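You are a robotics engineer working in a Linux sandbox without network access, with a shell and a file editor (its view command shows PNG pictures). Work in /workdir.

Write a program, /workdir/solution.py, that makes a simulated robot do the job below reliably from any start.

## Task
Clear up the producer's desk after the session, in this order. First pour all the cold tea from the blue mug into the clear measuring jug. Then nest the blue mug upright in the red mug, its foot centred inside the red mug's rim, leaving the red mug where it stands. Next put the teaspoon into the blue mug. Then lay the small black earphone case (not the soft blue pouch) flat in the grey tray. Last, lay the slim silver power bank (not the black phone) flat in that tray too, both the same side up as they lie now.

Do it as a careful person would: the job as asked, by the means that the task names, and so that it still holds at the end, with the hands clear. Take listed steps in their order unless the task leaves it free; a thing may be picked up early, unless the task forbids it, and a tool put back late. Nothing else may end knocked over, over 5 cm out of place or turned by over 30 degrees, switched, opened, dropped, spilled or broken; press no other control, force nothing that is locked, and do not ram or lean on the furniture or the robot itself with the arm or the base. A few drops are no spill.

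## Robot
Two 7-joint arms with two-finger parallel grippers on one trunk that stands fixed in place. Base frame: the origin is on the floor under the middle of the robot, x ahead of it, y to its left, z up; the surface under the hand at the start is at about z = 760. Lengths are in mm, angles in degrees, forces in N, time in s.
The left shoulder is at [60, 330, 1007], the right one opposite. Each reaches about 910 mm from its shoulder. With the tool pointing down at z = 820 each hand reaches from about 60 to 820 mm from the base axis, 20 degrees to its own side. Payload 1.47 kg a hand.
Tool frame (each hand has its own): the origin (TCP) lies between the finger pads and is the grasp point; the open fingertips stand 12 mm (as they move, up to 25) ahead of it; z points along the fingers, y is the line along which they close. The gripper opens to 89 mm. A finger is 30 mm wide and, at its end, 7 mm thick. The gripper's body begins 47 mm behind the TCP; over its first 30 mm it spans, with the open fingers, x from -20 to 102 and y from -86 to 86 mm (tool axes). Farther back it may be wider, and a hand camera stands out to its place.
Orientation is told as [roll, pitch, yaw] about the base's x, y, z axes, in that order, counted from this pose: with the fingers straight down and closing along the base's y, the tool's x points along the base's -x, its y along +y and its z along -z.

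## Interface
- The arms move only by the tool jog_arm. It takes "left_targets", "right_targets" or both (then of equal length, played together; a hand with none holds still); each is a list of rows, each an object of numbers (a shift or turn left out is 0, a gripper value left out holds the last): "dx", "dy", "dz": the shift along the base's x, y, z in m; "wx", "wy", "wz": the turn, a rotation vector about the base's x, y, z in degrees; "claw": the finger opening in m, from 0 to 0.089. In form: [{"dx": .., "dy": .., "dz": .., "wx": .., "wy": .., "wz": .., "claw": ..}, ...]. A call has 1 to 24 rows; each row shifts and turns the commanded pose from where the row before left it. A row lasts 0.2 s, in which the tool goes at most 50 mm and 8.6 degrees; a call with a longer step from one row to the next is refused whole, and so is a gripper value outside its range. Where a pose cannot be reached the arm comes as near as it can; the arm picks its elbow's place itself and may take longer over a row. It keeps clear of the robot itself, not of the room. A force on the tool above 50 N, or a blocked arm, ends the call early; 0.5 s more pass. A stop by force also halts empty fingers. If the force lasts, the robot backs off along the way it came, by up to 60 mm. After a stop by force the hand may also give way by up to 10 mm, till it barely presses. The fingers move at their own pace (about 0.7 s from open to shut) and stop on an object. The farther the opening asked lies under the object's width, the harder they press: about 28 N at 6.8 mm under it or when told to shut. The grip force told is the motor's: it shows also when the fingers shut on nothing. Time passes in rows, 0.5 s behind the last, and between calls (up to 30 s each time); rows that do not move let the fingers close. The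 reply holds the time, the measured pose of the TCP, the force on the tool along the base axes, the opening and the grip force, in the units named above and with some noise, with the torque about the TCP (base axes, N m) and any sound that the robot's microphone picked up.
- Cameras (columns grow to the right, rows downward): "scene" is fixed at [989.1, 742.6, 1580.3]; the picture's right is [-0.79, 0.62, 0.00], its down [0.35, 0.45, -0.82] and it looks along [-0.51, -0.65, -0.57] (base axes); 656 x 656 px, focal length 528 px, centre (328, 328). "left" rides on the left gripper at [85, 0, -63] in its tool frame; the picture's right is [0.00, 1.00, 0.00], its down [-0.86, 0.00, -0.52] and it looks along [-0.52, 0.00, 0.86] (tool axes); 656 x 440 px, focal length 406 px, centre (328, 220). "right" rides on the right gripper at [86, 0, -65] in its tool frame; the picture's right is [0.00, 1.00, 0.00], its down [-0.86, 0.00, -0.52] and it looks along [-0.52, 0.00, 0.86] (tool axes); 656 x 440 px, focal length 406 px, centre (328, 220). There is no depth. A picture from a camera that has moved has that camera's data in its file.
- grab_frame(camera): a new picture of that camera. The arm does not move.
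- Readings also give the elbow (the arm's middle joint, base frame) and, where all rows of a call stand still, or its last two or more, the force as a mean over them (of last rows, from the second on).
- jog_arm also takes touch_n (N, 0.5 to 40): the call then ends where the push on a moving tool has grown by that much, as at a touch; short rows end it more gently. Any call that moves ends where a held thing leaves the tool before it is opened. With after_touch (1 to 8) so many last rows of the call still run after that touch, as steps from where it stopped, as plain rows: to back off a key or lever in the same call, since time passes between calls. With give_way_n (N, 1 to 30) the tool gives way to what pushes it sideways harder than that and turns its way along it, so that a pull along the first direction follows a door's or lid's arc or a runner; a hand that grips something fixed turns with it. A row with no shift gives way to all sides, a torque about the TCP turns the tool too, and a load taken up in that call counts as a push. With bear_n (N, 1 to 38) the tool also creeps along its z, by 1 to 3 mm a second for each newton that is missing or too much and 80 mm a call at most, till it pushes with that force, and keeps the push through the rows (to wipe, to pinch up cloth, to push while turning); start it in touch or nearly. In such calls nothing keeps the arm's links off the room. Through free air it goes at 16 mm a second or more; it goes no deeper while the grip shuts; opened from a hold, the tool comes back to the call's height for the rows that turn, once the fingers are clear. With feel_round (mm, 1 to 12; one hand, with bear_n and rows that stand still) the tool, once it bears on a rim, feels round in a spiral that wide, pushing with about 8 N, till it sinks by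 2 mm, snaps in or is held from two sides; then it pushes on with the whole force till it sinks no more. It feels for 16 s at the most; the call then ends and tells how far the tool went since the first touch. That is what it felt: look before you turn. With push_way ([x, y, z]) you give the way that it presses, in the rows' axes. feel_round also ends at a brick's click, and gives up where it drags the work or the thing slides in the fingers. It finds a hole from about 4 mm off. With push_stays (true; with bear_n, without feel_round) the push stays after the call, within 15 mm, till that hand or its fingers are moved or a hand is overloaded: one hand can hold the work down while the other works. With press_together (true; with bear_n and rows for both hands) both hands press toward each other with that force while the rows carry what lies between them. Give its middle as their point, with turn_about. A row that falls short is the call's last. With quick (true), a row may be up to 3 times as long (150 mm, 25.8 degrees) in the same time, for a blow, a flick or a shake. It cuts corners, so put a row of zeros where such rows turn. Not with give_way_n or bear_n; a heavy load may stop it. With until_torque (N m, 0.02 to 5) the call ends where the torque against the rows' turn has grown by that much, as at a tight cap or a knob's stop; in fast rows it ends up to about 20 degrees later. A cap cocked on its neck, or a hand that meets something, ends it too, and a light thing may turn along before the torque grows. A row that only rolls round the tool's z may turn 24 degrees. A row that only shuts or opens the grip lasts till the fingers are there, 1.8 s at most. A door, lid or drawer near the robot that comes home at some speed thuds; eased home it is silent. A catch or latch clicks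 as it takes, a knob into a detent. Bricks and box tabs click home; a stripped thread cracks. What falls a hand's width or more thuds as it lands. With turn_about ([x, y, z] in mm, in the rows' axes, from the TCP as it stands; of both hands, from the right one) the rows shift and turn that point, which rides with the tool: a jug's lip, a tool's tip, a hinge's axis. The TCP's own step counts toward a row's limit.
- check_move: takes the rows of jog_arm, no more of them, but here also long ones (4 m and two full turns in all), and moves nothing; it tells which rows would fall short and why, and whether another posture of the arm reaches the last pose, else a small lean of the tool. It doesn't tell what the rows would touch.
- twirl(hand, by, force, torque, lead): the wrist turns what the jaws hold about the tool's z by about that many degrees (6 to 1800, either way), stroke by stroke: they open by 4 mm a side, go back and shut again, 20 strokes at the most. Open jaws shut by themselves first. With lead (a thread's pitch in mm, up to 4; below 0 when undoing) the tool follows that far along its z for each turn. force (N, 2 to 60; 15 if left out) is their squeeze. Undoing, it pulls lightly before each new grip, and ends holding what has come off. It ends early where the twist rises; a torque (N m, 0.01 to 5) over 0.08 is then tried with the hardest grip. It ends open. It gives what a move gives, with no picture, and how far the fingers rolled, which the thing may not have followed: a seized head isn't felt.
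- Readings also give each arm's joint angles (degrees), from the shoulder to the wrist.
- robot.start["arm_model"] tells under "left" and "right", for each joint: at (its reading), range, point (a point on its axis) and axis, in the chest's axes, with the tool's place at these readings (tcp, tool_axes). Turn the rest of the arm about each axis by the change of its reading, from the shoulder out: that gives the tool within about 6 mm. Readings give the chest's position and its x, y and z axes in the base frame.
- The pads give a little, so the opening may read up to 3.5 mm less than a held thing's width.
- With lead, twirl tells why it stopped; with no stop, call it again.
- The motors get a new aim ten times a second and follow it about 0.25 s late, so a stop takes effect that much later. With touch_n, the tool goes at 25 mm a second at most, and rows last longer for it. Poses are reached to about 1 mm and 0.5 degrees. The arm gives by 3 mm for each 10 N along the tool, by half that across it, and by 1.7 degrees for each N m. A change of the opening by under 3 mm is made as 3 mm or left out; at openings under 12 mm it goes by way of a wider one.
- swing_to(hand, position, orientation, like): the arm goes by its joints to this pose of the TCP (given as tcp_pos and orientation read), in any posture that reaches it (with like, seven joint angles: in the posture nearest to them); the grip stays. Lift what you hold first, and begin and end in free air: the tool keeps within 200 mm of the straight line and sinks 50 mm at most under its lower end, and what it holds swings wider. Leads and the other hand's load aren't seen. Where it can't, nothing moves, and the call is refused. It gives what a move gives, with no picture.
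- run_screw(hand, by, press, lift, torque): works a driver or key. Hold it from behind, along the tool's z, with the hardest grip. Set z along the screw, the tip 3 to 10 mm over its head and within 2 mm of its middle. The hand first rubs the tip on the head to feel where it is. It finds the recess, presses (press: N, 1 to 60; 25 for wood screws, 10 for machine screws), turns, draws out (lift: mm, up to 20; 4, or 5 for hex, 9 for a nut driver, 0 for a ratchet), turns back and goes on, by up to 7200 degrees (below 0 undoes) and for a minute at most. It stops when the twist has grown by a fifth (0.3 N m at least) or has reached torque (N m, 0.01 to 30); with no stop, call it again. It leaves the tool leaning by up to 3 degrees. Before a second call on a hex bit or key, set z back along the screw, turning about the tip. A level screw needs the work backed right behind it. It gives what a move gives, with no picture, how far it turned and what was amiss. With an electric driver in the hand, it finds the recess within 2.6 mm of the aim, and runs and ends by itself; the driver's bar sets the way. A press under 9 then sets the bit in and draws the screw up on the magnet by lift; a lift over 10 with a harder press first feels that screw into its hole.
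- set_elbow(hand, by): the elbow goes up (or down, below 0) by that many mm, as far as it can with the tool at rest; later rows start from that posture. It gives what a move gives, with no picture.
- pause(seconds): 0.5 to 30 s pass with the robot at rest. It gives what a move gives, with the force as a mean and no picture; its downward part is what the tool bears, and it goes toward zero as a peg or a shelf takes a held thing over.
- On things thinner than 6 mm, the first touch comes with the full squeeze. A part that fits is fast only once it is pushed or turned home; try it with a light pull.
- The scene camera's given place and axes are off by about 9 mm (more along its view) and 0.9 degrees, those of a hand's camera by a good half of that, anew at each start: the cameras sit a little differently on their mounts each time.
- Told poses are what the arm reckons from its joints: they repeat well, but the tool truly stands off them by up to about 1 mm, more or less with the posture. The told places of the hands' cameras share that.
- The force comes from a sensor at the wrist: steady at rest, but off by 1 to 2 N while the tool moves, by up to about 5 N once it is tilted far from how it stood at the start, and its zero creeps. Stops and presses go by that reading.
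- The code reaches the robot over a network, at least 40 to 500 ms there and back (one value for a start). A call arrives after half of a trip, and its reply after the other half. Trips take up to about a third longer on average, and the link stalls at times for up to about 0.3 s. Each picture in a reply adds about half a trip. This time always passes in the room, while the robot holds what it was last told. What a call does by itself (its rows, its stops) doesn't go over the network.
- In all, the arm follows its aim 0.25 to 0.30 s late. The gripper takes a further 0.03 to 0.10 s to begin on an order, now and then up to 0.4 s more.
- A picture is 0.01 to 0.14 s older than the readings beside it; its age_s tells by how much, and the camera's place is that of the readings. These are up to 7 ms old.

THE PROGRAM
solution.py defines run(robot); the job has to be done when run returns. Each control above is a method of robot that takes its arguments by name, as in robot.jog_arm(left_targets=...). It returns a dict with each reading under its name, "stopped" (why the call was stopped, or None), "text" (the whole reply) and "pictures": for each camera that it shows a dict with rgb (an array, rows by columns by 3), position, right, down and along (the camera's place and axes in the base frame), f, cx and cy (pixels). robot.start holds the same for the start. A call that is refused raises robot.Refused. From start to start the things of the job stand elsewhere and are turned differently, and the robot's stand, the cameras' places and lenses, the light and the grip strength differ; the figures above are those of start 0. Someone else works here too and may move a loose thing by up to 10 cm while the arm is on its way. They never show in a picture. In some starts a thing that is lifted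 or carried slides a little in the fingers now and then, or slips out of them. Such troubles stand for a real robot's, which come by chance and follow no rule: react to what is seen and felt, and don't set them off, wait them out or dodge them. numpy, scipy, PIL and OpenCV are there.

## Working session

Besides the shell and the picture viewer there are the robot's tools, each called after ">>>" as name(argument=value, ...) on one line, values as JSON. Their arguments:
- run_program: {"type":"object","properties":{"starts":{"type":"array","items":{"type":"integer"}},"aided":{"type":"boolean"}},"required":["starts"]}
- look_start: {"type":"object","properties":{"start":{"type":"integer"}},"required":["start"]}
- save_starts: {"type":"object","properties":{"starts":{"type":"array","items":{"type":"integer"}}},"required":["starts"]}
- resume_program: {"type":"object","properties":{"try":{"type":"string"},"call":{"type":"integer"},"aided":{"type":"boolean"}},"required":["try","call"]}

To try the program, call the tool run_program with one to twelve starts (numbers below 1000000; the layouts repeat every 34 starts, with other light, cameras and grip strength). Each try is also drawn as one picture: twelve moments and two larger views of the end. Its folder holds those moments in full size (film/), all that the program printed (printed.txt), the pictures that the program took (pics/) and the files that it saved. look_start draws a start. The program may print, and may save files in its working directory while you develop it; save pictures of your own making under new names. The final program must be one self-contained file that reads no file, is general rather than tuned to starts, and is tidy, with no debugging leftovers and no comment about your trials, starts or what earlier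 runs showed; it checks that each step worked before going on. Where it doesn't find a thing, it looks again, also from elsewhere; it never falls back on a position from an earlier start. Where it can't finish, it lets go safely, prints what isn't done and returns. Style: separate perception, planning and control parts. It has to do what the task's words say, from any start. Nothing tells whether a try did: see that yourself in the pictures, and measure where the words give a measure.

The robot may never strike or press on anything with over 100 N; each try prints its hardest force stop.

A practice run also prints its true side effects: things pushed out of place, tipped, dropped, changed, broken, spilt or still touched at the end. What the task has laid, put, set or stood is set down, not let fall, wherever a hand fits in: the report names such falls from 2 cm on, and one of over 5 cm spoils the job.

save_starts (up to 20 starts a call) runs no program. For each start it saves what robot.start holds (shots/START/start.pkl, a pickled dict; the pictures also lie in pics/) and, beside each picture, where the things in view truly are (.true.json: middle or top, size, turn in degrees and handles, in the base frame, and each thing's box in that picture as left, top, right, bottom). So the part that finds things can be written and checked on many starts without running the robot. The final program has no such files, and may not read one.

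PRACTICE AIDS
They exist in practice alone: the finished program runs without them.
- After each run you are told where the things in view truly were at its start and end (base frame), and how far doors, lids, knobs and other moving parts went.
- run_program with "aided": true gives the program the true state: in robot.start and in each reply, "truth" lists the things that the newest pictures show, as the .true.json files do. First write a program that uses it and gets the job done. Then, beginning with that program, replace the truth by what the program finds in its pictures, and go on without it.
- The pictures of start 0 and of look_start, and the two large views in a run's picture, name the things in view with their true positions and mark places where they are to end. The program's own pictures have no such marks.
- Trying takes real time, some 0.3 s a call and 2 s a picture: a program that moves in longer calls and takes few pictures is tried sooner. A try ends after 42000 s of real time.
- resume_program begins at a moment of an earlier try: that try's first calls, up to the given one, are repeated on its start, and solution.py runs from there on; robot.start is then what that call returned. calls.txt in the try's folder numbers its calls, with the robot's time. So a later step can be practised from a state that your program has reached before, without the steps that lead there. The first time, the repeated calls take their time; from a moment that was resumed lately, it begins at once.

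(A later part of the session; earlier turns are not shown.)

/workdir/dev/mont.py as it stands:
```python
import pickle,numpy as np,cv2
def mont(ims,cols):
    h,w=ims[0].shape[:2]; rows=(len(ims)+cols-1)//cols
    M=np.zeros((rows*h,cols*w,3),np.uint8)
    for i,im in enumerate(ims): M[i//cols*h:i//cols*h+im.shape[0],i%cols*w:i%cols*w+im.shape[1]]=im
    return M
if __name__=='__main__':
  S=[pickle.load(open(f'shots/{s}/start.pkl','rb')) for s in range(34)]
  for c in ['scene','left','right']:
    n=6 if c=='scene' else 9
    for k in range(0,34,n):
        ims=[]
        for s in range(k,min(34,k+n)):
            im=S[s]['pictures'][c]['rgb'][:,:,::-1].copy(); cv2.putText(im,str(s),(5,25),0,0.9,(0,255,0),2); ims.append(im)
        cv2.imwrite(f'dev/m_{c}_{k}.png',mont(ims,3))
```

```bash
cd /workdir; cat src/p7_steps.py
```

```text
class Job(Workplace):
    """The steps of the job. Each one ends with a check, and raises a Setback unless it has worked."""

    # ------------------------------------------------------------ finding the things

    def prepare(self):
        views = {}
        for side, arm in self.arms.items():
            if not arm.swing(self.parks[side]):
                self.park(arm)
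        for side, arm in self.arms.items():
            views[side] = [self.look_from(arm, outlook(side, x, y, twist + 15 * self.setbacks))
                           for x, y, twist in FIRST_OUTLOOKS[side]]
            self.calibrate(arm, views[side])
        self.take_stock(views["left"] + views["right"])
        for thing in THINGS:
            if thing not in self.world:
                self.locate(thing)
        for side, thing in (("left", TRAY), ("right", BLUE)):
            views[side] += self.views_of(thing, 210, (75, 0, -75), self.arms[side])
            if not self.calibrate(self.arms[side], views[side]):
                raise Setback(f"the views of the {side} camera do not agree")
        self.take_stock(views["left"] + views["right"])

    @staticmethod
    def calibrate(arm, views):
        """Works out where the arm's camera sits, and corrects its views; tells whether it could."""
        mount = calibrated_mount(views)
        if mount is not None:
            arm.mount = mount
            views[:] = [replace(view, mount=mount) for view in views]
        return mount is not None

    # ------------------------------------------------------------ the tea and the mugs

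    def pour(self, arm):
        flowing, steepest = np.searchsorted(POUR_ANGLES, 30), len(POUR_ANGLES)
        for _ in range(3):
            plan = self.approach(arm, JUG, pours)
            self.travel(arm, plan.poses[0], unsure=())
            if (self.sight(self.look(arm), JUG) or 0.0) > UNMOVED:
                continue
            arm.move(*plan.poses[1:flowing + 1], pace=Pace(12.0, 3.0, 3))
            arm.move(*plan.poses[flowing + 1:steepest], pace=POURING)
            arm.rest(3.0)
            arm.move(*plan.poses[steepest:], pace=GENTLE)
            self.has_poured = True
            if self.is_empty(arm):
                return
        raise Setback("there is still tea in the blue mug")

    def is_empty(self, arm):
        view = self.look(arm)
        mug = view.hand @ arm.grip.offset
        if lean_of(mug) > SWUNG:
            raise Setback("the blue mug has swung in the fingers")
        self.tea_left = has_tea(view, mug)
        return not self.tea_left

    def seat(self, arm, side):
        """Feels for the place where the mug's foot sinks into the rim; tells whether it is upright there."""
        seat = upright_hand(arm.grip, top_of(RED, self.world[RED]) - NEST_DEPTH * UP, side)
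        arm.probe(shift(8 * heading(side + 90)) @ seat)
        on_rim = arm.pose[2, 3]
        ring = [radius * heading(side + angle) for radius in (3.0, 5.5) for angle in range(0, 360, 60)]
        for offset in [np.zeros(3), *ring]:
            push = arm.probe(shift(offset) @ seat)
            for _ in range(3):      # a foot that lies against one side of the rim is pushed toward the middle
                if arm.pose[2, 3] > on_rim - SUNK or np.linalg.norm(push[:2]) < SIDE_PUSH:
                    break
                offset = offset + heading(azimuth(push))
                push = arm.probe(shift(offset) @ seat)
            self.look(arm)
            if lean_of(arm.pose @ arm.grip.offset) > UPRIGHT:
                return False
            if arm.pose[2, 3] < on_rim - SUNK:
                return True
        return False

    def nest(self, arm):
        for _ in range(3):
            plan = self.approach(arm, RED, nestings)
            self.travel(arm, plan.poses[0], unsure=())
            self.look(arm)
            if self.seat(arm, side_of(plan.poses[0])):
                return self.let_go(arm)
            arm.move(raised(arm.pose, 25), pace=GENTLE)
        raise Setback("the blue mug's foot does not sink into the red mug")

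    def is_nested(self, views):
        for view in views:
            if (mug := nested_mug(view, self.world[RED], yaw_of(self.world[BLUE]))) is not None:
                return lean_of(mug) < 1.5 * UPRIGHT and level_distance(mug, self.world[RED]) < 8
        return False

    def move_mug(self):
        arm = self.take(BLUE, *([pours, nestings] if self.tea_left else [nestings]))
        if self.tea_left and not (self.has_poured and self.is_empty(arm)):
            self.pour(arm)
        self.nest(arm)
        if not self.is_nested(self.views_of(BLUE, 190, (0, 60, -60), arm)):
            raise Setback("the blue mug does not stand upright in the red one")
        self.covered.add(RED)

    # ------------------------------------------------------------ the teaspoon

    def spoon_is_in_mug(self, arm=None):
        return any(self.sight(view, BLUE) is not None and spoon_shows_in(view, self.world[BLUE])
                   for view in self.views_of(BLUE, 240, (0, 60, -60), arm, pitch=8))

    def stow_spoon(self):
        if self.setbacks and level_distance(self.world[SPOON], self.world[BLUE]) < 100 and self.spoon_is_in_mug():
            return
        arm = self.take(SPOON, spoon_drops)
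        plan = self.approach(arm, BLUE, spoon_drops)
        self.travel(arm, plan.poses[0], unsure=())
        if arm.feel(plan.poses[1], 4.0):
            raise Setback("the teaspoon met the rim")
        self.lower(arm, plan.poses[-1])
        self.world[SPOON] = standing(top_of(BLUE, self.world[BLUE]) + 35 * UP, 0.0)
        arm.open(RELEASE_OPENING[SPOON])
        arm.move(arm.pose @ shift(-50 * UP), pace=GENTLE)
        if not self.spoon_is_in_mug(arm):
            raise Setback("the teaspoon is not to be seen in the blue mug")
        self.covered.add(SPOON)

    # ------------------------------------------------------------ the case and the power bank

    def lie_in_tray(self, things, arm=None):
        """Whether the things are seen lying flat on the tray's floor."""
        missing = list(things)
        for view in self.views_of(TRAY, 260, (0, 60, -60), arm):
            if self.sight(view, TRAY) is not None:
                missing = [thing for thing in missing if self.sight(view, thing) is None
                           or not is_in_tray(thing, self.world[thing], self.world[TRAY])]
            if not missing:
                return True
        return False

    def stow(self, thing):
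        if self.setbacks and level_distance(self.world[thing], self.world[TRAY]) < 150 and self.lie_in_tray([thing]):
            return
        arm = self.take(thing, tray_slots)
        plan = self.approach(arm, TRAY, tray_slots)
        self.travel(arm, plan.poses[0], unsure=())
        self.lower(arm, plan.poses[-1])
        self.let_go(arm)
        if not self.lie_in_tray([thing], arm):
            raise Setback(f"the {thing.name} does not lie flat in the tray")

    # ------------------------------------------------------------ the end

    def inspect(self):
        if not self.lie_in_tray([CASE, BANK]):
            raise Setback("the earphone case and the power bank do not both lie in the tray")
        if not self.spoon_is_in_mug():
            raise Setback("the teaspoon is not to be seen in the nested mugs")
        self.recover()


def run(robot):
    job = Job(robot)
    steps = [("finding the things", job.prepare),
             ("pouring the tea and nesting the mugs", job.move_mug),
             ("putting the teaspoon into the blue mug", job.stow_spoon),
             ("laying the earphone case in the tray", lambda: job.stow(CASE)),
             ("laying the power bank in the tray", lambda: job.stow(BANK)),
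             ("seeing that all still holds", job.inspect)]
    for index, (_, step) in enumerate(steps):
        if not job.attempt(step):
            print("Not done: " + "; ".join(name for name, _ in steps[index:]))
            return
    print("The desk is cleared.")
```

```bash
cd /workdir; cat src/p3a_views.py
```

```text
# ======================================================================================
# Perception: pictures, and outlines fitted to them
# ======================================================================================

CLEAR_EDGE = 4.0                # a slope of so many times the picture's grain


@dataclass(eq=False)
class View:
    """A picture from a hand's camera, with the part that the hand and its load hide."""
    picture: dict
    mount: np.ndarray           # the camera's true pose in its told frame, or None while that is not known
    hand: np.ndarray
    opening: float
    grip: Grip

    def __post_init__(self):
        picture = self.picture
        self.told = np.eye(4)
        self.told[:3] = np.column_stack([picture[key] for key in ("right", "down", "along", "position")])
        self.calibrated = self.mount is not None
        self.camera = self.told @ self.mount if self.calibrated else self.told
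        self.focal, self.centre = picture["f"], np.array([picture["cx"], picture["cy"]]) - 0.5
        self.rgb = cv2.GaussianBlur(picture["rgb"].astype(np.float32), (0, 0), 0.9)
        self.brightness = np.log(np.median(self.rgb) + 8)
        tones = np.log(self.rgb + 60)
        self.tones = tones / np.median(np.abs(np.gradient(tones, axis=1)))      # slopes come in units of the grain
        tips = [self.hand @ shift([0, side * self.opening / 2, fingertip(self.opening)]) for side in (-1, 1)]
        self.free = self.near = self._unhidden(tips, [FINGER_HULL * [1, side, 1] for side in (-1, 1)])
        if self.grip:       # `free` is where the desk shows; `near` is where a mug at the fingers does
            self.free = self.free * self._unhidden([self.hand @ self.grip.offset], [self.grip.thing.hull])
            self.near = self._unhidden([], [])

    def _unhidden(self, poses, hulls):
        mask = np.zeros(self.rgb.shape[:2], np.uint8)
        mask[3:-3, 3:-3] = 1
        for pose, hull in zip(poses, hulls):
            corners = self.project(apply(pose, hull)).clip(-5000, 5000).astype(np.int32)
            cv2.fillConvexPoly(mask, cv2.convexHull(corners), 0)
        return cv2.erode(mask, np.ones((7, 7), np.uint8), borderValue=1).astype(np.float32)

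    @cached_property
    def edges(self):
        """The products xx, xy and yy of the picture's slopes, scaled so that any clear edge counts as 1."""
        down, right = np.gradient(self.tones, axis=(0, 1))
        products = np.dstack([np.mean(a * b, axis=-1) for a, b in ((right, right), (right, down), (down, down))])
        scale = self.near / (products[..., 0] + products[..., 2] + CLEAR_EDGE ** 2)
        return cv2.GaussianBlur(products * scale[..., None], (0, 0), 1.2)

    def project(self, points, camera=None):
        local = apply(inverse(self.camera if camera is None else camera), points)
        return self.focal * local[..., :2] / np.maximum(local[..., 2:], 10.0) + self.centre

    def scale_at(self, point):
        """Pixels to the millimetre."""
        return self.focal / max(apply(inverse(self.camera), point)[2], 10.0)

    def on_level(self, pixels, height):
        rays = np.column_stack([(pixels - self.centre) / self.focal, np.ones(len(pixels))]) @ self.camera[:3, :3].T
        return place_of(self.camera) + rays * (height - self.camera[2, 3]) / np.minimum(rays[:, 2:], -0.2)

    def colours(self, points, mask=None):
        """The colours at those of the points that are in sight."""
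        pixels = self.project(points).reshape(1, -1, 2)
        return sample(self.rgb, pixels)[sample(self.free if mask is None else mask, pixels) > 0.99]

    def roughness(self, points):
        """From 0 to 1, how full of edges the picture is at those of the points that are in sight."""
        pixels = self.project(points).reshape(1, -1, 2)
        values = sample(self.edges, pixels)[sample(self.free, pixels) > 0.99]
        return values[:, ::2].sum() / max(len(values), 1)

    def agreement(self, pixels, across):
        """From -1 to 1, how well the edges at the pixels run square to the directions `across`."""
        xx, xy, yy = np.moveaxis(sample(self.edges, pixels), -1, 0)
        u, v = np.moveaxis(across, -1, 0)
        return (u * u - v * v) * (xx - yy) + 4 * u * v * xy

    def beside(self, points, hull):
        """Which points are seen beside the body that the hull's points span."""
        corners = self.project(hull).astype(np.float32)
        corners = cv2.convexHull(corners)[:, 0]
        sides, reach = np.roll(corners, -1, axis=0) - corners, self.project(points)[..., None, :] - corners
        return np.any(sides[:, 0] * reach[..., 1] < sides[:, 1] * reach[..., 0], axis=-1)


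def sample(image, pixels):
    return cv2.remap(image, pixels.astype(np.float32), None, cv2.INTER_LINEAR)


# ---------------------------------------------------------------- cues: how a profile across an outline shows it

PROFILE_STEP = 0.5              # pixels


def slope(profile):
    return np.gradient(profile, PROFILE_STEP, axis=1)


def any_edge(profile, _):
    return np.sqrt(np.mean(slope(profile) ** 2, axis=-1))


def white_inside(profile, _):
    """White against red or blue shows best in green."""
    return -slope(profile[..., 1])


def light_inside(profile, _):
    return -slope(profile).min(axis=-1)


def dark_inside(profile, _):
    return slope(profile[..., 1])


def light_ridge(profile, scale):
    """A line of about 3 mm that is lighter than both its sides."""
    rise = slope(profile.mean(-1))
    half = max(round(1.7 * scale / PROFILE_STEP), 3)
    return np.minimum(np.roll(rise, half, axis=1), -np.roll(rise, -half, axis=1))


@dataclass(frozen=True, eq=False)
class Outline:
    """Points along an edge of a thing, in its frame, with the outward normals."""
    points: np.ndarray
    normals: np.ndarray
    cue: object = any_edge

    @property
    def tangents(self):
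        return np.cross(UP, self.normals)

    def part(self, chosen):
        return Outline(self.points[chosen], self.normals[chosen], self.cue)


def polygon(corners, height, cue=any_edge, spacing=3.0):
    """The outline through corners that run anticlockwise."""
    corners = np.vstack([corners, corners[:1]])
    marks = np.concatenate([[0], np.cumsum(np.linalg.norm(np.diff(corners, axis=0), axis=1))])
    spots = np.linspace(0, marks[-1], 2 * round(marks[-1] / spacing / 2), endpoint=False)

    def at(spots):
        return np.column_stack([np.interp(spots % marks[-1], marks, column) for column in corners.T] + [0 * spots])

    normals = np.cross(at(spots + 0.5) - at(spots - 0.5), UP)
    return Outline(at(spots) + height * UP, normals / np.linalg.norm(normals, axis=1, keepdims=True), cue)


def rounded_box(length, width, corner, height, cue=any_edge):
    angles = np.arange(2.5, 360, 5)
    directions = heading(angles)[:, :2]
    return polygon(np.sign(directions) * (np.array([length, width]) / 2 - corner) + corner * directions, height, cue)


def circle(radius, height, cue=any_edge):
    return rounded_box(2 * radius, 2 * radius, radius, height, cue)


class Trace:
    """How strongly a view shows an outline at each distance across where a pose puts it."""

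    def __init__(self, view, outline, pose, reach, mask=None):
        pixels = view.project(apply(pose, outline.points))
        along = view.project(apply(pose, outline.points + outline.tangents)) - pixels
        outward = view.project(apply(pose, outline.points + outline.normals)) - pixels
        along /= np.linalg.norm(along, axis=1, keepdims=True) + 1e-9
        across = along[:, ::-1] * [1, -1]
        across *= np.sign(np.sum(across * outward, axis=1, keepdims=True))
        self.view, self.outline, self.pixels, self.across = view, outline, pixels, across
        self.offsets = np.arange(-reach - 8, reach + 8.1, PROFILE_STEP)
        spots = pixels[:, None] + self.offsets[:, None] * across[:, None]
        profile = np.mean([sample(view.tones, spots + step * along[:, None]) for step in (-2, -1, 0, 1, 2)], axis=0)
        self.free = sample(view.free if mask is None else mask, spots) > 0.99
        self.scale = view.scale_at(apply(pose, outline.points.mean(0)))
        self.strength = np.maximum(outline.cue(profile, self.scale), 0)
        peaks = (self.strength >= np.roll(self.strength, 1, axis=1)) & (self.strength > np.roll(self.strength, -1, axis=1))
        self.peaks = peaks * self.free * self.strength ** 2 / (self.strength ** 2 + CLEAR_EDGE ** 2)

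    def offsets_of(self, pixels):
        return np.sum((pixels - self.pixels) * self.across, axis=1)

    def pull(self, at, spread):
        """Where the edges near the offsets `at` draw each point, and how hard."""
        weights = self.peaks * np.sqrt(self.strength) * np.exp(-0.5 * ((self.offsets - at[:, None]) / spread) ** 2)
        total = weights.sum(axis=1) + 1e-9
        return weights @ self.offsets / total, total / (total + 1.0)

    @property
    def in_sight(self):
        return self.free[:, np.abs(self.offsets) <= 2].all(axis=1)

    @property
    def support(self):
        """For each point, up to 1, how well an edge of the right kind and direction bears it out."""
        near = self.peaks * np.exp(-0.5 * (self.offsets / max(1.2, 0.7 * self.scale)) ** 2)
        return (near.max(axis=1) + self.view.agreement(self.pixels[None], self.across)[0]) / 2


def settle(traces, predict, stiffness, spread):
    """The parameters at which the pixels that `predict` gives lie best on the traces' edges."""
    def offsets(values):
        return np.concatenate([trace.offsets_of(pixels) for trace, pixels in zip(traces, predict(values))])

    values = np.zeros(len(stiffness))
    jacobian = np.column_stack([(offsets(0.01 * unit) - offsets(values)) / 0.01 for unit in np.eye(len(values))])
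    cuts = np.cumsum([len(trace.pixels) for trace in traces])[:-1]
    for width in np.repeat(np.geomspace(spread, 1.2, 4), 3):
        pulls = [trace.pull(at, width) for trace, at in zip(traces, np.split(jacobian @ values, cuts))]
        targets, weights = map(np.concatenate, zip(*pulls))
        weighted = jacobian.T * weights
        values = np.linalg.solve(weighted @ jacobian + np.diag(stiffness), weighted @ targets)
    return values


def nudged(pose, values, freedom):
    """The pose moved in its own frame, by values for the chosen ones of three shifts and three turns."""
    change = np.zeros(6)
    change[list(freedom)] = values
    return pose @ shift(change[:3]) @ turn(change[3:])


def fit(view, outlines, pose, freedom, slack, mask=None):
    """The pose near a given one, `slack` off at most, at which the outlines lie on the picture's edges."""
    for spread in (max(slack * view.scale_at(place_of(pose)) / 2, 1.5), 1.5):
        traces = [Trace(view, outline, pose, 3 * spread, mask) for outline in outlines]
        values = settle(traces, lambda values: [view.project(apply(nudged(pose, values, freedom), outline.points))
                                                for outline in outlines], np.full(len(freedom), 0.05), spread)
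        pose = nudged(pose, values, freedom)
    return pose


# ---------------------------------------------------------------- the search for an outline

CELL = 2.5
DESK_AREA = np.array([[180.0, -760.0], [960.0, 760.0]])


def edge_map(view, height, xs, ys):
    """The edges as they would lie on a level, each as a complex number at twice the angle of its normal."""
    grid = np.dstack([*np.meshgrid(xs, ys), np.full((len(ys), len(xs)), height)])
    pixels = view.project(grid)
    blur = 0.5 * CELL * view.scale_at(view.on_level(view.centre[None], height)[0])
    xx, xy, yy = np.moveaxis(sample(cv2.GaussianBlur(view.edges * view.free[..., None], (0, 0), blur), pixels), -1, 0)
    along_y, along_x = np.gradient(pixels, axis=(0, 1))
    u, v = np.moveaxis(along_x + 1j * along_y, -1, 0)
    field = (xx * u * u + 2 * xy * u * v + yy * v * v) / (np.abs(u) ** 2 + np.abs(v) ** 2 + 1e-9) * 2
    return field.astype(np.complex64)


def search(view, outlines, level, yaws):
    """The poses on a level at which the outlines agree with the picture's edges, the best first."""
    rows, columns = view.free.shape
    seen = view.on_level(np.array(list(product((0, columns), (0, rows)))), level)[:, :2]
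    low, high = np.maximum(seen.min(0) - 70, DESK_AREA[0]), np.minimum(seen.max(0) + 70, DESK_AREA[1])
    if np.any(high < low + 100):
        return []
    xs, ys = (start + CELL * np.arange(fft.next_fast_len(int((end - start) / CELL))) for start, end in zip(low, high))
    spectra = [fft.fft2(edge_map(view, level + outline.points[:, 2].mean(), xs, ys)) for outline in outlines]
    scores = []
    for yaw in yaws:
        total = 0
        for outline, spectrum in zip(outlines, spectra):
            points, normals = (apply(turn(yaw * UP), part) for part in (outline.points, outline.normals))
            cells = np.round(points[:, 1::-1] / CELL).astype(int) % spectrum.shape
            stencil = np.zeros_like(spectrum)
            np.add.at(stencil, tuple(cells.T), (normals[:, 0] + 1j * normals[:, 1]) ** 2)
            total = total + spectrum * fft.fft2(stencil).conj()
        scores.append(fft.ifft2(total).real)
    best, turns = np.max(scores, axis=0), np.argmax(scores, axis=0)
    peaks = np.argwhere(best == cv2.dilate(best, np.ones((7, 7), np.uint8)))
    peaks = peaks[np.argsort(-best[tuple(peaks.T)])[:40]]
    return [standing([xs[column], ys[row], level], yaws[turns[row, column]]) for row, column in peaks]
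```

```bash
cd /workdir; cat src/p3b_things.py; cat dev/harness.py; cat dev/lg.py; ls runs | tail -20
```

```text
# ======================================================================================
# Perception: the things
# ======================================================================================

ON_LEVEL = (0, 1, 5)            # the freedom of a thing that lies or stands on something


def mirrored(half):
    half = np.array(half, float)
    return np.vstack([half, half[-2:0:-1] * [1, -1]])


MUG_RIM = circle(39.3, BLUE.height - 1, white_inside)
MUG_BOTTOM = circle(34.0, MUG_FLOOR + 1.5, dark_inside)
MUG_HANDLE = np.array([[46, 0, 80], [52, 0, 80], [58, 0, 79], [64, 0, 76], [69, 0, 70], [72, 0, 62], [73, 0, 53],
                       [71, 0, 44], [66, 0, 36], [60, 0, 30], [53, 0, 25]], float)
JUG_RIM = polygon(mirrored([*59 * heading(np.arange(0, 126, 5))[:, :2], (-55, 27.5), (-68, 11), (-71.5, 0)]), JUG.height)
JUG_BASE = circle(49.0, 3.0)
SPOON_EDGE = polygon(mirrored([(70, 0), (68, 6), (62, 11.5), (55, 14), (47, 14.5), (38, 13), (30, 9), (24, 3), (15, 2.2),
                               (-20, 3.2), (-50, 5), (-63, 5), (-68, 3.5), (-70, 0)]), 0.0)
SPOON_EDGE.points[:, 2] = np.interp(SPOON_EDGE.points[:, 0], [-55, -30, 0, 17, 30, 70], [2, 6, 11.5, 13, 10, 10])
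CASE_PIPING = rounded_box(71, 53, 12, CASE.height, light_ridge)
CASE_WAIST = rounded_box(85, 66, 16, 16)
BANK_EDGE = rounded_box(93.5, 48, 3, 11, light_inside)
TRAY_RIM = rounded_box(247, 127, 8, TRAY.height, light_ridge)
SPOON_BOWL = np.array([[46, 0, 8]]) + np.vstack([heading(np.arange(0, 360, 15)) * [22 * k, 13 * k, 0] for k in (0.5, 0.9)])
SPOON_HALO = Outline(SPOON_EDGE.points[::2] + 9 * SPOON_EDGE.normals[::2], np.tile(X, (len(SPOON_EDGE.points[::2]), 1)))
BANK_LABEL = np.array([[x, y, BANK.height] for x in (17, 20.5, 24) for y in range(-12, 13, 3)], float)


def inside(outline):
    return np.vstack([outline.points * [share, share, 1] for share in (0.3, 0.55, 0.8)])


def around(outline, distance):
    return outline.points + distance * outline.normals


def log_colour(view, points, mask=None):
    colours = view.colours(points, mask)
    return np.log(np.median(colours, axis=0) + 8) if len(colours) else np.full(3, np.nan)


def glaze(thing, tones):
    """How much of a mug's own colour there is in logarithmic colours."""
    return tones @ ([-1.0, 0.0, 1.0] if thing is BLUE else [1.0, -0.6, -0.4])


def handle_contrast(view, thing, pose):
    """For each of the yaws, how far a handle there would stand out from its background in the mug's colour."""
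    yaws = np.arange(0, 360, 3)
    handles = np.array([apply(pose @ turn(yaw * UP), MUG_HANDLE + side * Y) for yaw in yaws for side in (-13, -2, 2, 13)])
    pixels = view.project(handles)
    tints = glaze(thing, np.log(sample(view.rgb, pixels) + 8)).reshape(len(yaws), 4, -1)
    shown = (view.beside(handles, apply(pose, thing.hull)) & (sample(view.free, pixels) > 0.99)).reshape(tints.shape)
    contrast = np.minimum(tints[:, 1] - tints[:, 0], tints[:, 2] - tints[:, 3]).clip(-0.5, 0.5)
    counted = shown.all(axis=1)
    return yaws, gaussian_filter1d((contrast * counted).sum(axis=1) / (counted.sum(axis=1) + 3), 1.0, mode="wrap")


def mug_tint(view, pose):
    """How much bluer than its white lining a mug is outside, on its wall or else on the edge of its rim."""
    ring = circle(39.0, 0.0)
    facing = ring.points[ring.normals @ apply(inverse(pose), place_of(view.camera)) > 39]
    wall = apply(pose, np.vstack([facing + z * UP for z in range(15, 95, 15)]))
    wall = wall[view.beside(wall, apply(pose, around(MUG_RIM, 2.5)))] if len(wall) else wall
    outside = wall if len(wall) > 8 and len(view.colours(wall)) > 8 else apply(pose, MUG_RIM.points)
    return glaze(BLUE, log_colour(view, outside) - log_colour(view, apply(pose, around(MUG_RIM, -3))))


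def evidence(view, outlines, pose, mask=None):
    """For each outline, the share that is in sight and its support; and how firmly they fix the place."""
    traces = [Trace(view, outline, pose, 3, mask) for outline in outlines]
    normals = np.vstack([trace.outline.normals[:, :2] * np.sqrt(trace.support.clip(0) * trace.in_sight)[:, None]
                         for trace in traces])
    return (np.array([trace.in_sight.mean() for trace in traces]),
            np.array([(trace.support * trace.in_sight).sum() / (trace.in_sight.sum() + 1) for trace in traces]),
            np.linalg.eigvalsh(normals.T @ normals)[0])


def mug_with_axis(view, pose, mask):
    """An empty mug's pose with its lean, from its rim and the edge of its floor; None if that is not seen."""
    leans = np.array(list(product(np.arange(-27, 27.1, 1.5), repeat=2)))
    swings = Rotation.from_rotvec(np.column_stack([leans, 0 * leans[:, 0]]), degrees=True).as_matrix()
    rim = pose @ shift(BLUE.height * UP)
    sides = []
    for distance in (-2.5, 2.5):
        points = apply(rim, (around(MUG_BOTTOM, distance)[::2] - BLUE.height * UP) @ swings.transpose(0, 2, 1))
        sides.append(sample(view.tones[..., 1], view.project(points)))
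    shown = (sample(mask, view.project(points)) > 0.99) & ~view.beside(points, apply(pose, around(MUG_RIM, -4)))
    best = (np.tanh((sides[1] - sides[0]) / 15) * shown).sum(axis=1).argmax()
    pose = rim @ turn([*leans[best], 0]) @ shift(-BLUE.height * UP)
    for slack in (4, 2):
        floor = MUG_BOTTOM.part(~view.beside(apply(pose, MUG_BOTTOM.points), apply(pose, around(MUG_RIM, -5))))
        if len(floor.points) < 0.45 * len(MUG_BOTTOM.points):
            return None
        pose = fit(view, [MUG_RIM, floor], pose, range(5), slack, mask)
    return pose if evidence(view, [MUG_RIM, floor], pose, mask)[1].min() > 0.35 else None


@dataclass(frozen=True)
class Looks:
    """How a thing shows, and the least that a find needs."""
    outlines: tuple
    yaws: range
    support: tuple              # for each outline
    in_sight: float             # of the first outline
    firmness: float = 7.0
    levels: tuple = (DESK,)
    halo: tuple = ()            # outlines that only steer the search, away from long straight edges


NESTED = DESK + RED.height - NEST_DEPTH
LOOKS = {BLUE: Looks((MUG_RIM,), range(1), (0.68,), 0.6, levels=(DESK, NESTED)),
         RED: Looks((MUG_RIM,), range(1), (0.68,), 0.6),
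         JUG: Looks((JUG_RIM, JUG_BASE), range(0, 360, 20), (0.38, 0.3), 0.7),
         SPOON: Looks((SPOON_EDGE,), range(0, 360, 5), (0.55,), 0.85, 2.5, halo=(SPOON_HALO,)),
         CASE: Looks((CASE_PIPING, CASE_WAIST), range(0, 180, 6), (0.21, 0.4), 0.85, levels=(SLEEVE, DESK + 2)),
         BANK: Looks((BANK_EDGE,), range(0, 180, 6), (0.64,), 0.85, levels=(DESK + 1,)),
         TRAY: Looks((TRAY_RIM,), range(0, 180, 3), (0.64,), 0.4, 19.0)}
AS_EXPECTED = 12.0
FARTHEST_MOVE = 220.0


@dataclass(frozen=True)
class Sighting:
    merit: float
    fitted: np.ndarray
    level: float

    @property
    def pose(self):
        return raised(self.fitted, self.level - self.fitted[2, 3])


def shown_outlines(view, thing, pose):
    """The thing's outlines, without what the thing itself hides."""
    if thing is CASE:
        return CASE_PIPING, CASE_WAIST.part(view.beside(apply(pose, CASE_WAIST.points), apply(pose, around(CASE_PIPING, 1))))
    return LOOKS[thing].outlines


def has_texture(view, thing, pose):
    """Whether the surface at a pose, which may be a little off, looks like the thing's."""
    if thing is SPOON:
        return view.roughness(apply(pose, SPOON_BOWL)) > view.roughness(apply(pose, around(SPOON_EDGE, 8))) + 0.36
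    if thing is BANK:
        label = max(view.roughness(apply(pose, BANK_LABEL * [end, 1, 1])) for end in (-1, 1))
        return (label > view.roughness(apply(pose, BANK_LABEL * [0.2, 1, 1])) + 0.18
                and log_colour(view, apply(pose, inside(BANK_EDGE))).mean() > view.brightness + 0.1)
    if thing is CASE:
        lid = apply(pose, inside(CASE_PIPING))
        colour = log_colour(view, lid)
        return (view.roughness(lid) < 0.3 and colour[0] < colour[2] - 0.12 and colour.mean() < view.brightness + 0.12
                and (pose[2, 3] < SLEEVE - 15 or has_sleeve_around(view, pose, colour)))
    return True


def has_sleeve_around(view, pose, lid):
    """Whether the case lies on something much bluer than its black lid."""
    colours = view.colours(apply(pose, around(CASE_WAIST, 9) * [1, 1, 0]))
    return len(colours) > 20 and np.percentile(glaze(BLUE, np.log(colours + 8) - lid), 80) > 0.3


def is_that_mug(view, thing, pose):
    """Whether a ring is a mug's light rim round a dark inside, with the right colour outside."""
    depths = view.colours(apply(pose, inside(MUG_RIM)))[:, 0]
    if len(depths) == 0 or not log_colour(view, apply(pose, around(MUG_RIM, -2.5)))[0] > np.log(np.percentile(depths, 20) + 8) + 0.6:
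        return False
    tint = mug_tint(view, pose)
    return tint > 0.03 if thing is BLUE else tint < -0.06


def sightings(view, thing, before):
    """All the places where the view seems to show the thing."""
    looks, seeds = LOOKS[thing], []
    for level in looks.levels if before is not None else looks.levels[:1]:
        found = search(view, looks.outlines + looks.halo, level, looks.yaws)
        seeds += list(islice((seed for seed in found if (before is None or level_distance(seed, before) < FARTHEST_MOVE)
                              and has_texture(view, thing, seed)), 4))
    usual = looks.levels[0]
    if before is not None:
        usual = min(looks.levels, key=lambda level: abs(level - before[2, 3]))
        seeds.append(standing([*place_of(before)[:2], usual], yaw_of(before)))
    for seed in seeds:
        outlines = shown_outlines(view, thing, seed)
        pose = fit(view, outlines, seed, ON_LEVEL if view.calibrated else ON_LEVEL + (2,), 5)
        in_sight, support, firmness = evidence(view, outlines, pose)
        expected = before is not None and np.linalg.norm(place_of(pose) - place_of(before)) < AS_EXPECTED
        margins = (support - looks.support + 0.06 * expected)[in_sight >= min(in_sight[0], 0.25)]
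        if (margins.min() > 0 and in_sight[0] > looks.in_sight * (0.7 if expected else 1.0) and firmness > looks.firmness
                and abs(pose[2, 3] - seed[2, 3]) < 35 and has_texture(view, thing, pose)
                and (thing not in (BLUE, RED) or expected or is_that_mug(view, thing, pose))):
            yield Sighting(margins.mean() + 0.12 * (seed[2, 3] == usual) + 0.3 * in_sight[0], pose, seed[2, 3])


def best_of(sightings):
    return max(filter(None, sightings), key=lambda sighting: sighting.merit, default=None)


def find(view, thing, before):
    """The best sighting of a thing that was last seen at `before`, or None."""
    best = best_of(sightings(view, thing, before))
    if best is None or thing not in (BLUE, RED):
        return best
    yaws, contrast = handle_contrast(view, thing, best.fitted)
    if contrast.max() > 0.12:
        return Sighting(best.merit + contrast.max(), best.fitted @ turn(yaws[contrast.argmax()] * UP), best.level)
    if before is not None and level_distance(best.pose, before) < AS_EXPECTED:
        return Sighting(best.merit, standing(place_of(best.fitted), yaw_of(before)), best.level)
    return best if thing is RED or best.level == NESTED else None


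def best_rim(view, guesses):
    """The pose, turned as one of the guesses, at which a mug's rim fits a close view best; or None."""
    poses = [fit(view, [MUG_RIM], guess, (0, 1, 2), 7, view.near) for guess in guesses]
    supports = [evidence(view, [MUG_RIM], pose, view.near)[1][0] for pose in poses]
    return poses[np.argmax(supports)] if max(supports) > 0.55 else None


def upper_tints(view, pose, height, distances):
    """How blue the picture is beside the upper arc of a ring round a mug, at some distances out from its wall."""
    ring = circle(39.0, height)
    rows = view.project(apply(pose, ring.points))[:, 1]
    spots = np.array([apply(pose, around(ring.part(rows < np.percentile(rows, 25)), distance)) for distance in distances])
    return np.median(glaze(BLUE, np.log(sample(view.rgb, view.project(spots)) + 8)), axis=1).mean()


def swung_mug(view):
    """The rough pose of a held mug that has swung so far that its blue wall shows beyond its rim; or None."""
    expected, best, pose = view.grip.offset, 0.0, None
    pivot = shift(top_of(BLUE, expected))
    for swing, slid in product(range(-30, 61, 2), range(-24, 25, 3)):
        guess = view.hand @ shift(slid * X) @ pivot @ turn(swing * Y) @ inverse(pivot) @ expected
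        rim, foot = (view.project(apply(guess, ring.points))[:, 1].min() for ring in (MUG_RIM, MUG_BOTTOM))
        if 20 < foot < rim - 40:
            wall = min(upper_tints(view, guess, height, (-1, -3, -5) if height < 10 else (0,)) for height in (5, 50, 85))
            steps = (wall - upper_tints(view, guess, 5, (1, 3, 5)), wall - upper_tints(view, guess, 94, (-1, -3, -5)))
            if min(steps) > 0.25 and sum(steps) > best:
                best, pose = sum(steps), guess
    return pose


def held_mug(view):
    """The pose of the mug in the hand, where it may have slid and swung between the pads; or None."""
    expected = view.hand @ view.grip.offset
    pose = best_rim(view, [shift(slid * view.hand[:3, 0]) @ expected @ shift(-sunk * UP)
                           for slid, sunk in ((0, -6), (0, 0), (0, 8), (0, 16), (-9, 0), (9, 0))])
    if pose is not None and not has_tea(view, pose):
        pose = mug_with_axis(view, pose, view.near)
    return swung_mug(view) if pose is None else pose


def nested_mug(view, red, yaw):
    """The pose of the blue mug in the red one, however it leans; or None."""
    seat = top_of(RED, red) - NEST_DEPTH * UP
    rims = [seed for seed in search(view, [MUG_RIM], NESTED, [0]) if level_distance(seed, red) < 50][:3]
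    leans = [np.cross(UP, place_of(rim) - seat) / BLUE.height for rim in rims]
    rim = best_rim(view, [shift(seat) @ turn(np.degrees(lean)) @ turn(yaw * UP) for lean in [np.zeros(3), *leans]])
    return None if rim is None else mug_with_axis(view, rim, view.near)


def spoon_shows_in(view, mug):
    """Whether a straight handle rises from the mug's floor to its rim."""
    shares = np.linspace(0.35, 0.95, 20)[:, None]
    feet = np.array([[x, y, MUG_FLOOR] for x, y in product(range(-28, 29, 4), repeat=2) if np.hypot(x, y) < 29])
    tops = around(MUG_RIM, -6)[None, :, None]
    pixels = view.project(apply(mug, feet[:, None, None] * (1 - shares) + tops * shares)).reshape(-1, len(shares), 2)
    along = pixels[:, -1] - pixels[:, 0]
    length = np.linalg.norm(along, axis=1, keepdims=True)
    agreement = view.agreement(pixels, (along[:, ::-1] * [1, -1] / length)[:, None])
    long_enough = length[:, 0] > 22 * view.scale_at(top_of(BLUE, mug))
    return np.percentile(agreement[long_enough], 25, axis=1).max() > 0.55


def has_tea(view, pose):
    """Whether the inside of the mug is the deep red of tea, against its white lining."""
    bottom, lining = (log_colour(view, apply(pose, points), view.near)
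                      for points in (inside(MUG_BOTTOM), around(MUG_RIM, -4)))
    return -glaze(BLUE, bottom - lining) > 0.34


# ---------------------------------------------------------------- where a camera truly sits

class Mark:
    """The edge of a well-marked thing as one view shows it."""

    def __init__(self, view, thing, sighting, yaw):
        self.view, self.thing = view, thing
        spin = wrap(yaw_of(sighting.pose) - yaw, 180.0) if thing in (TRAY, BANK) else 0.0
        self.trace = Trace(view, LOOKS[thing].outlines[0], standing(place_of(sighting.fitted), yaw + spin), 4)
        self.offsets, weights = self.trace.pull(np.zeros(len(self.trace.pixels)), 1.2)
        self.weights = weights * self.trace.in_sight

    def misfit(self, mount, pose, swell):
        pixels = self.view.project(apply(pose, around(self.trace.outline, swell)), self.view.told @ mount)
        return (self.trace.offsets_of(pixels) - self.offsets) * self.weights


def adjusted(marks, poses):
    """The mount, and each mark's misfit, when the mount and the things are moved to fit the marks best."""
    def misfits(values):
        mount, changes = nudged(np.eye(4), values[:6], range(6)), dict(zip(poses, values[6:].reshape(-1, 4)))
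        moved = {thing: nudged(poses[thing], change[:3], ON_LEVEL) for thing, change in changes.items()}
        return [mark.misfit(mount, moved[mark.thing], changes[mark.thing][3]) for mark in marks]

    stiffness = np.concatenate([[0.2, 0.2, 0.2, 2, 2, 2], *([0.01, 0.01, 0.01 if thing in (TRAY, BANK) else 100, 30]
                                                         for thing in poses)])
    values = least_squares(lambda values: np.concatenate([values * stiffness, *misfits(values)]), 0 * stiffness,
                           loss="soft_l1", max_nfev=40).x
    return nudged(np.eye(4), values[:6], range(6)), [np.sqrt(np.mean(misfit ** 2)) for misfit in misfits(values)]


def calibrated_mount(views):
    """The camera's true pose in its told frame, at which the views agree about the things; None if they cannot."""
    marks, poses = [], {}
    for thing in (BLUE, RED, TRAY, BANK):
        seen = [(view, found) for view in views if (found := best_of(sightings(view, thing, None)))]
        groups = [[pair for pair in seen if level_distance(pair[1].pose, found.pose) < 35] for _, found in seen]
        if len(group := max(groups, key=len, default=[])) > 1:
            poses[thing] = group[-1][1].pose
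            marks += [Mark(view, thing, found, yaw_of(poses[thing])) for view, found in group]
    while len(marks) >= 4 and len({id(mark.view) for mark in marks}) >= 3:
        mount, misfits = adjusted(marks, poses)
        if max(misfits) < 1.0:
            return mount
        marks.pop(np.argmax(misfits))
    return None


# ---------------- practice harness
import pickle, time as _time, traceback
LOG = []; STATE = dict(truth=[], calls=0, known={}, err={})
NAMES = {'measuring jug': (JUG, 13.5, 0), 'teaspoon': (SPOON, 0, 0), 'earphone case': (CASE, 0, 90), 'slim power bank': (BANK, 0, 90), 'drive tray': (TRAY, 0, 0)}
def true_poses(truth):
    out = {}; mugs = []
    for t in truth or []:
        if 'centre' not in t:
            if t['name'] == 'drive tray' and TRAY not in out: out[TRAY] = (standing([*t['top'][:2], DESK], t['yaw']), 0)
            continue
        c = np.array(t['centre'], float)
        if t['name'] == 'mug':
            p = c - 19 * heading(t['yaw']); p[2] = c[2] - 47.3; mugs.append((standing(p, t['yaw']), t['tilt']))
        elif t['name'] in NAMES:
            th, off, dy = NAMES[t['name']]; p = c - off * heading(t['yaw']); p[2] = c[2] - th.height / 2
            out[th] = (standing(p, t['yaw'] + dy), t['tilt'])
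    K = STATE['known']
    if len(mugs) == 2: out[BLUE], out[RED] = mugs
    elif len(mugs) == 1 and RED in K:
        out[RED if np.linalg.norm(place_of(mugs[0][0]) - place_of(K[RED][0])) < 3 else BLUE] = mugs[0]
    for th, (p, tl) in out.items():
        if p[2, 3] < DESK + 1.2: p[2, 3] = DESK
    return out
class Spy:
    def __init__(s, robot): s._r = robot; s.start = robot.start; s.Refused = robot.Refused; s.job = None; s.last = robot.start; s.note(robot.start, 'start')
    def note(s, r, name):
        T = true_poses(r.get('truth')); K = STATE['known']
        for th, (p, tl) in T.items():
            held = s.job and any(a.grip and a.grip.thing is th for a in s.job.arms.values())
            if th in K and not held and not K[th][2] and np.linalg.norm(place_of(p) - place_of(K[th][0])) > 3 and not (th is SPOON and p[2, 3] > 850):
                print('  TRUTH moved', th.name, np.round(place_of(K[th][0])), '->', np.round(place_of(p)), 'tilt', tl, 'call', STATE['calls'], name)
            K[th] = (p, tl, held)
        STATE['truth'] = r.get('truth'); STATE['T'] = T
    def __getattr__(s, name):
        f = getattr(s._r, name)
        def g(**kw):
            STATE['calls'] += 1
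            r = f(**kw); s.note(r, name)
            if name not in ('grab_frame', 'check_move'): s.last = r
            e = dict(n=STATE['calls'], name=name, kw=kw, r={k: v for k, v in r.items() if k != 'pictures'}, stack=[x.name for x in traceback.extract_stack()[:-1] if x.name in STACK])
            if name == 'grab_frame':
                side = kw['camera']; a = s.job.arms[side]
                e.update(side=side, pic={k: v for k, v in r['pictures'][side].items() if k != 'rgb'}, hand=a.pose, opening=a.opening, mount=a.mount,
                         grip=a.grip and (a.grip.thing.name, a.grip.offset.copy()), world={t.name: p.copy() for t, p in s.job.world.items()},
                         true={t.name: v for t, v in STATE['T'].items()}, known={t.name: v[:2] for t, v in STATE['known'].items()}, finds=[])
                STATE['e'] = e
            if name == 'check_move' and 'short' in r['text']: STATE['short'] = STATE.get('short', 0) + 1
            if r.get('stopped') and 'as much as' not in r['stopped']: print('  stop', STATE['calls'], r['stopped'][:110])
            LOG.append(e); return r
        return g
STACK = {'locate', 'calibrate', 'take', 'approach', 'pour', 'nest', 'seat', 'is_nested', 'spoon_is_in_mug', 'lie_in_tray', 'stow_spoon', 'stow', 'hover_over', 'move_mug', 'prepare', 'inspect', 'recover', 'lower'}
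def _spy(name, tell):
    f = globals()[name]
    def g(*a):
        r = f(*a); tell(r, *a); return r
    globals()[name] = g
def _note(what, r): STATE['e']['finds'].append((what, r))
def _found(r, view, thing, before):
    who = [x.name for x in traceback.extract_stack()]
    if 'take_stock' in who: return
    _note(thing.name, r and (r.merit, r.pose))
    if r is None and 'sight' in who and STATE['e']['stack'][-1] != 'pour': print('  miss', thing.name, STATE['calls'], STATE['e']['stack'][-1])
    if r and thing in STATE['T'] and ('sight' in who or r.merit > SURE):
        d = level_distance(r.pose, STATE['T'][thing][0])
        if d > 5: print('  off', thing.name, round(d, 1), 'merit %.2f' % r.merit, STATE['calls'], STATE['e']['stack'][-1])
def _mug(what):
    def tell(r, view, *a):
        _note(what, r)
        if r is None: print('  miss', what, STATE['calls'], STATE['e']['stack'][-1])
        elif lean_of(r) > (1.8 if STATE['e']['stack'][-1] in ('seat', 'is_nested') else 5): print('  lean', what, round(lean_of(r), 1), 'true', STATE['T'].get(BLUE, (0, None))[1], STATE['calls'])
    return tell
_spy('find', _found); _spy('held_mug', _mug('held')); _spy('nested_mug', _mug('nested'))
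_spy('calibrated_mount', lambda r, views: r is None and print('  no mount', STATE['calls'], len(views)))
_run, _Job = run, Job
def run(robot):
    spy = Spy(robot); t0 = _time.process_time()
    class J(_Job):
        def __init__(s, r): super().__init__(r); spy.job = s
        def attempt(s, step):
            ok = super().attempt(step); STATE.setdefault('steps', []).append(STATE['calls']); return ok
        def take_stock(s, views):
            super().take_stock(views); K = STATE['known']
            bad = {t.name: round(level_distance(s.world[t], K[t][0])) if t in s.world else None for t in THINGS if t in K and (t not in s.world or level_distance(s.world[t], K[t][0]) > 8)}
            if bad: print('  stock', bad, STATE['calls'])
    globals()['Job'] = J
    try: _run(spy)
    finally:
        pickle.dump(LOG, open('log.pkl', 'wb')); print('  steps', STATE.get('steps'), 'tilts', [STATE['known'][t][1] for t in (BLUE, RED, CASE, BANK) if t in STATE['known']], 'short', STATE.get('short'), 'cpu %.0f' % (_time.process_time() - t0))
import pickle,glob,cv2,sys,numpy as np
sys.path.insert(0,'/workdir/dev')
from mont import mont
def load(run): return pickle.load(open(f'/workdir/runs/{run}/log.pkl','rb'))
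def rgb(run,e): return np.ascontiguousarray(cv2.imread(e['file'])[:,:,::-1])
def frames(run):
    E=[e for e in load(run) if e['name']=='grab_frame']
    F=sorted((f for f in glob.glob(f'/workdir/runs/{run}/pics/*.png') if not f.split('/')[-1].startswith('000_')),key=lambda f:int(f.split('/')[-1].split('_')[0]))
    assert len(E)==len(F),(len(E),len(F))
    for e,f in zip(E,F): e['file']=f; e['run']=run; assert e['side'] in f.split('/')[-1]
    return E
def sheet(items,cols=5,scale=.5,gamma=.75,out='/workdir/dev/v.png'):
    ims=[]
    for run,e in items:
        im=(255*(rgb(run,e)[:,:,::-1]/255.)**gamma).astype(np.uint8); im=cv2.resize(im,None,fx=scale,fy=scale,interpolation=cv2.INTER_AREA)
        cv2.putText(im,f"{run[4:]} {e['n']} {'/'.join(e['stack'][-2:])}",(3,14),0,0.45,(0,255,0),1); ims.append(im)
    cv2.imwrite(out,mont(ims,cols))
def calls(run,a=0,b=9999):
    for e in load(run):
        if a<=e['n']<=b and e['name'] not in('grab_frame','check_move'):
            r=e['r']; k=e['kw']; h='left' if 'left_targets' in k or k.get('hand')=='left' else 'right'
            print(e['n'],e['name'][:3],h[0],len(k.get(h+'_targets',[])),r['time_s'],r[h+'_tcp_pos'],'J',np.round(r[h+'_joint angles']).astype(int).tolist(),'el',round(r[h+'_elbow'][2]),'F',r.get(h+'_mean force',r[h+'_contact_force']),'g',r[h+'_finger_gap'],'T' if r['stopped'] else '')
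if __name__=='__main__':
    run=sys.argv[2]
    if sys.argv[1]=='c': calls(run,*map(int,sys.argv[3:]))
    else:
        a,b=map(int,sys.argv[3:5]) if len(sys.argv)>3 else (0,9999)
        sheet([(run,e) for e in frames(run) if a<=e['n']<=b])
013_start21
014_start21
015_start16
015_start18
015_start21
015_start23
015_start24
015_start25
016_start16
017_start16
018_start25
019_start24
020_start26
020_start27
020_start28
020_start29
020_start30
020_start31
020_start32
020_start33
```

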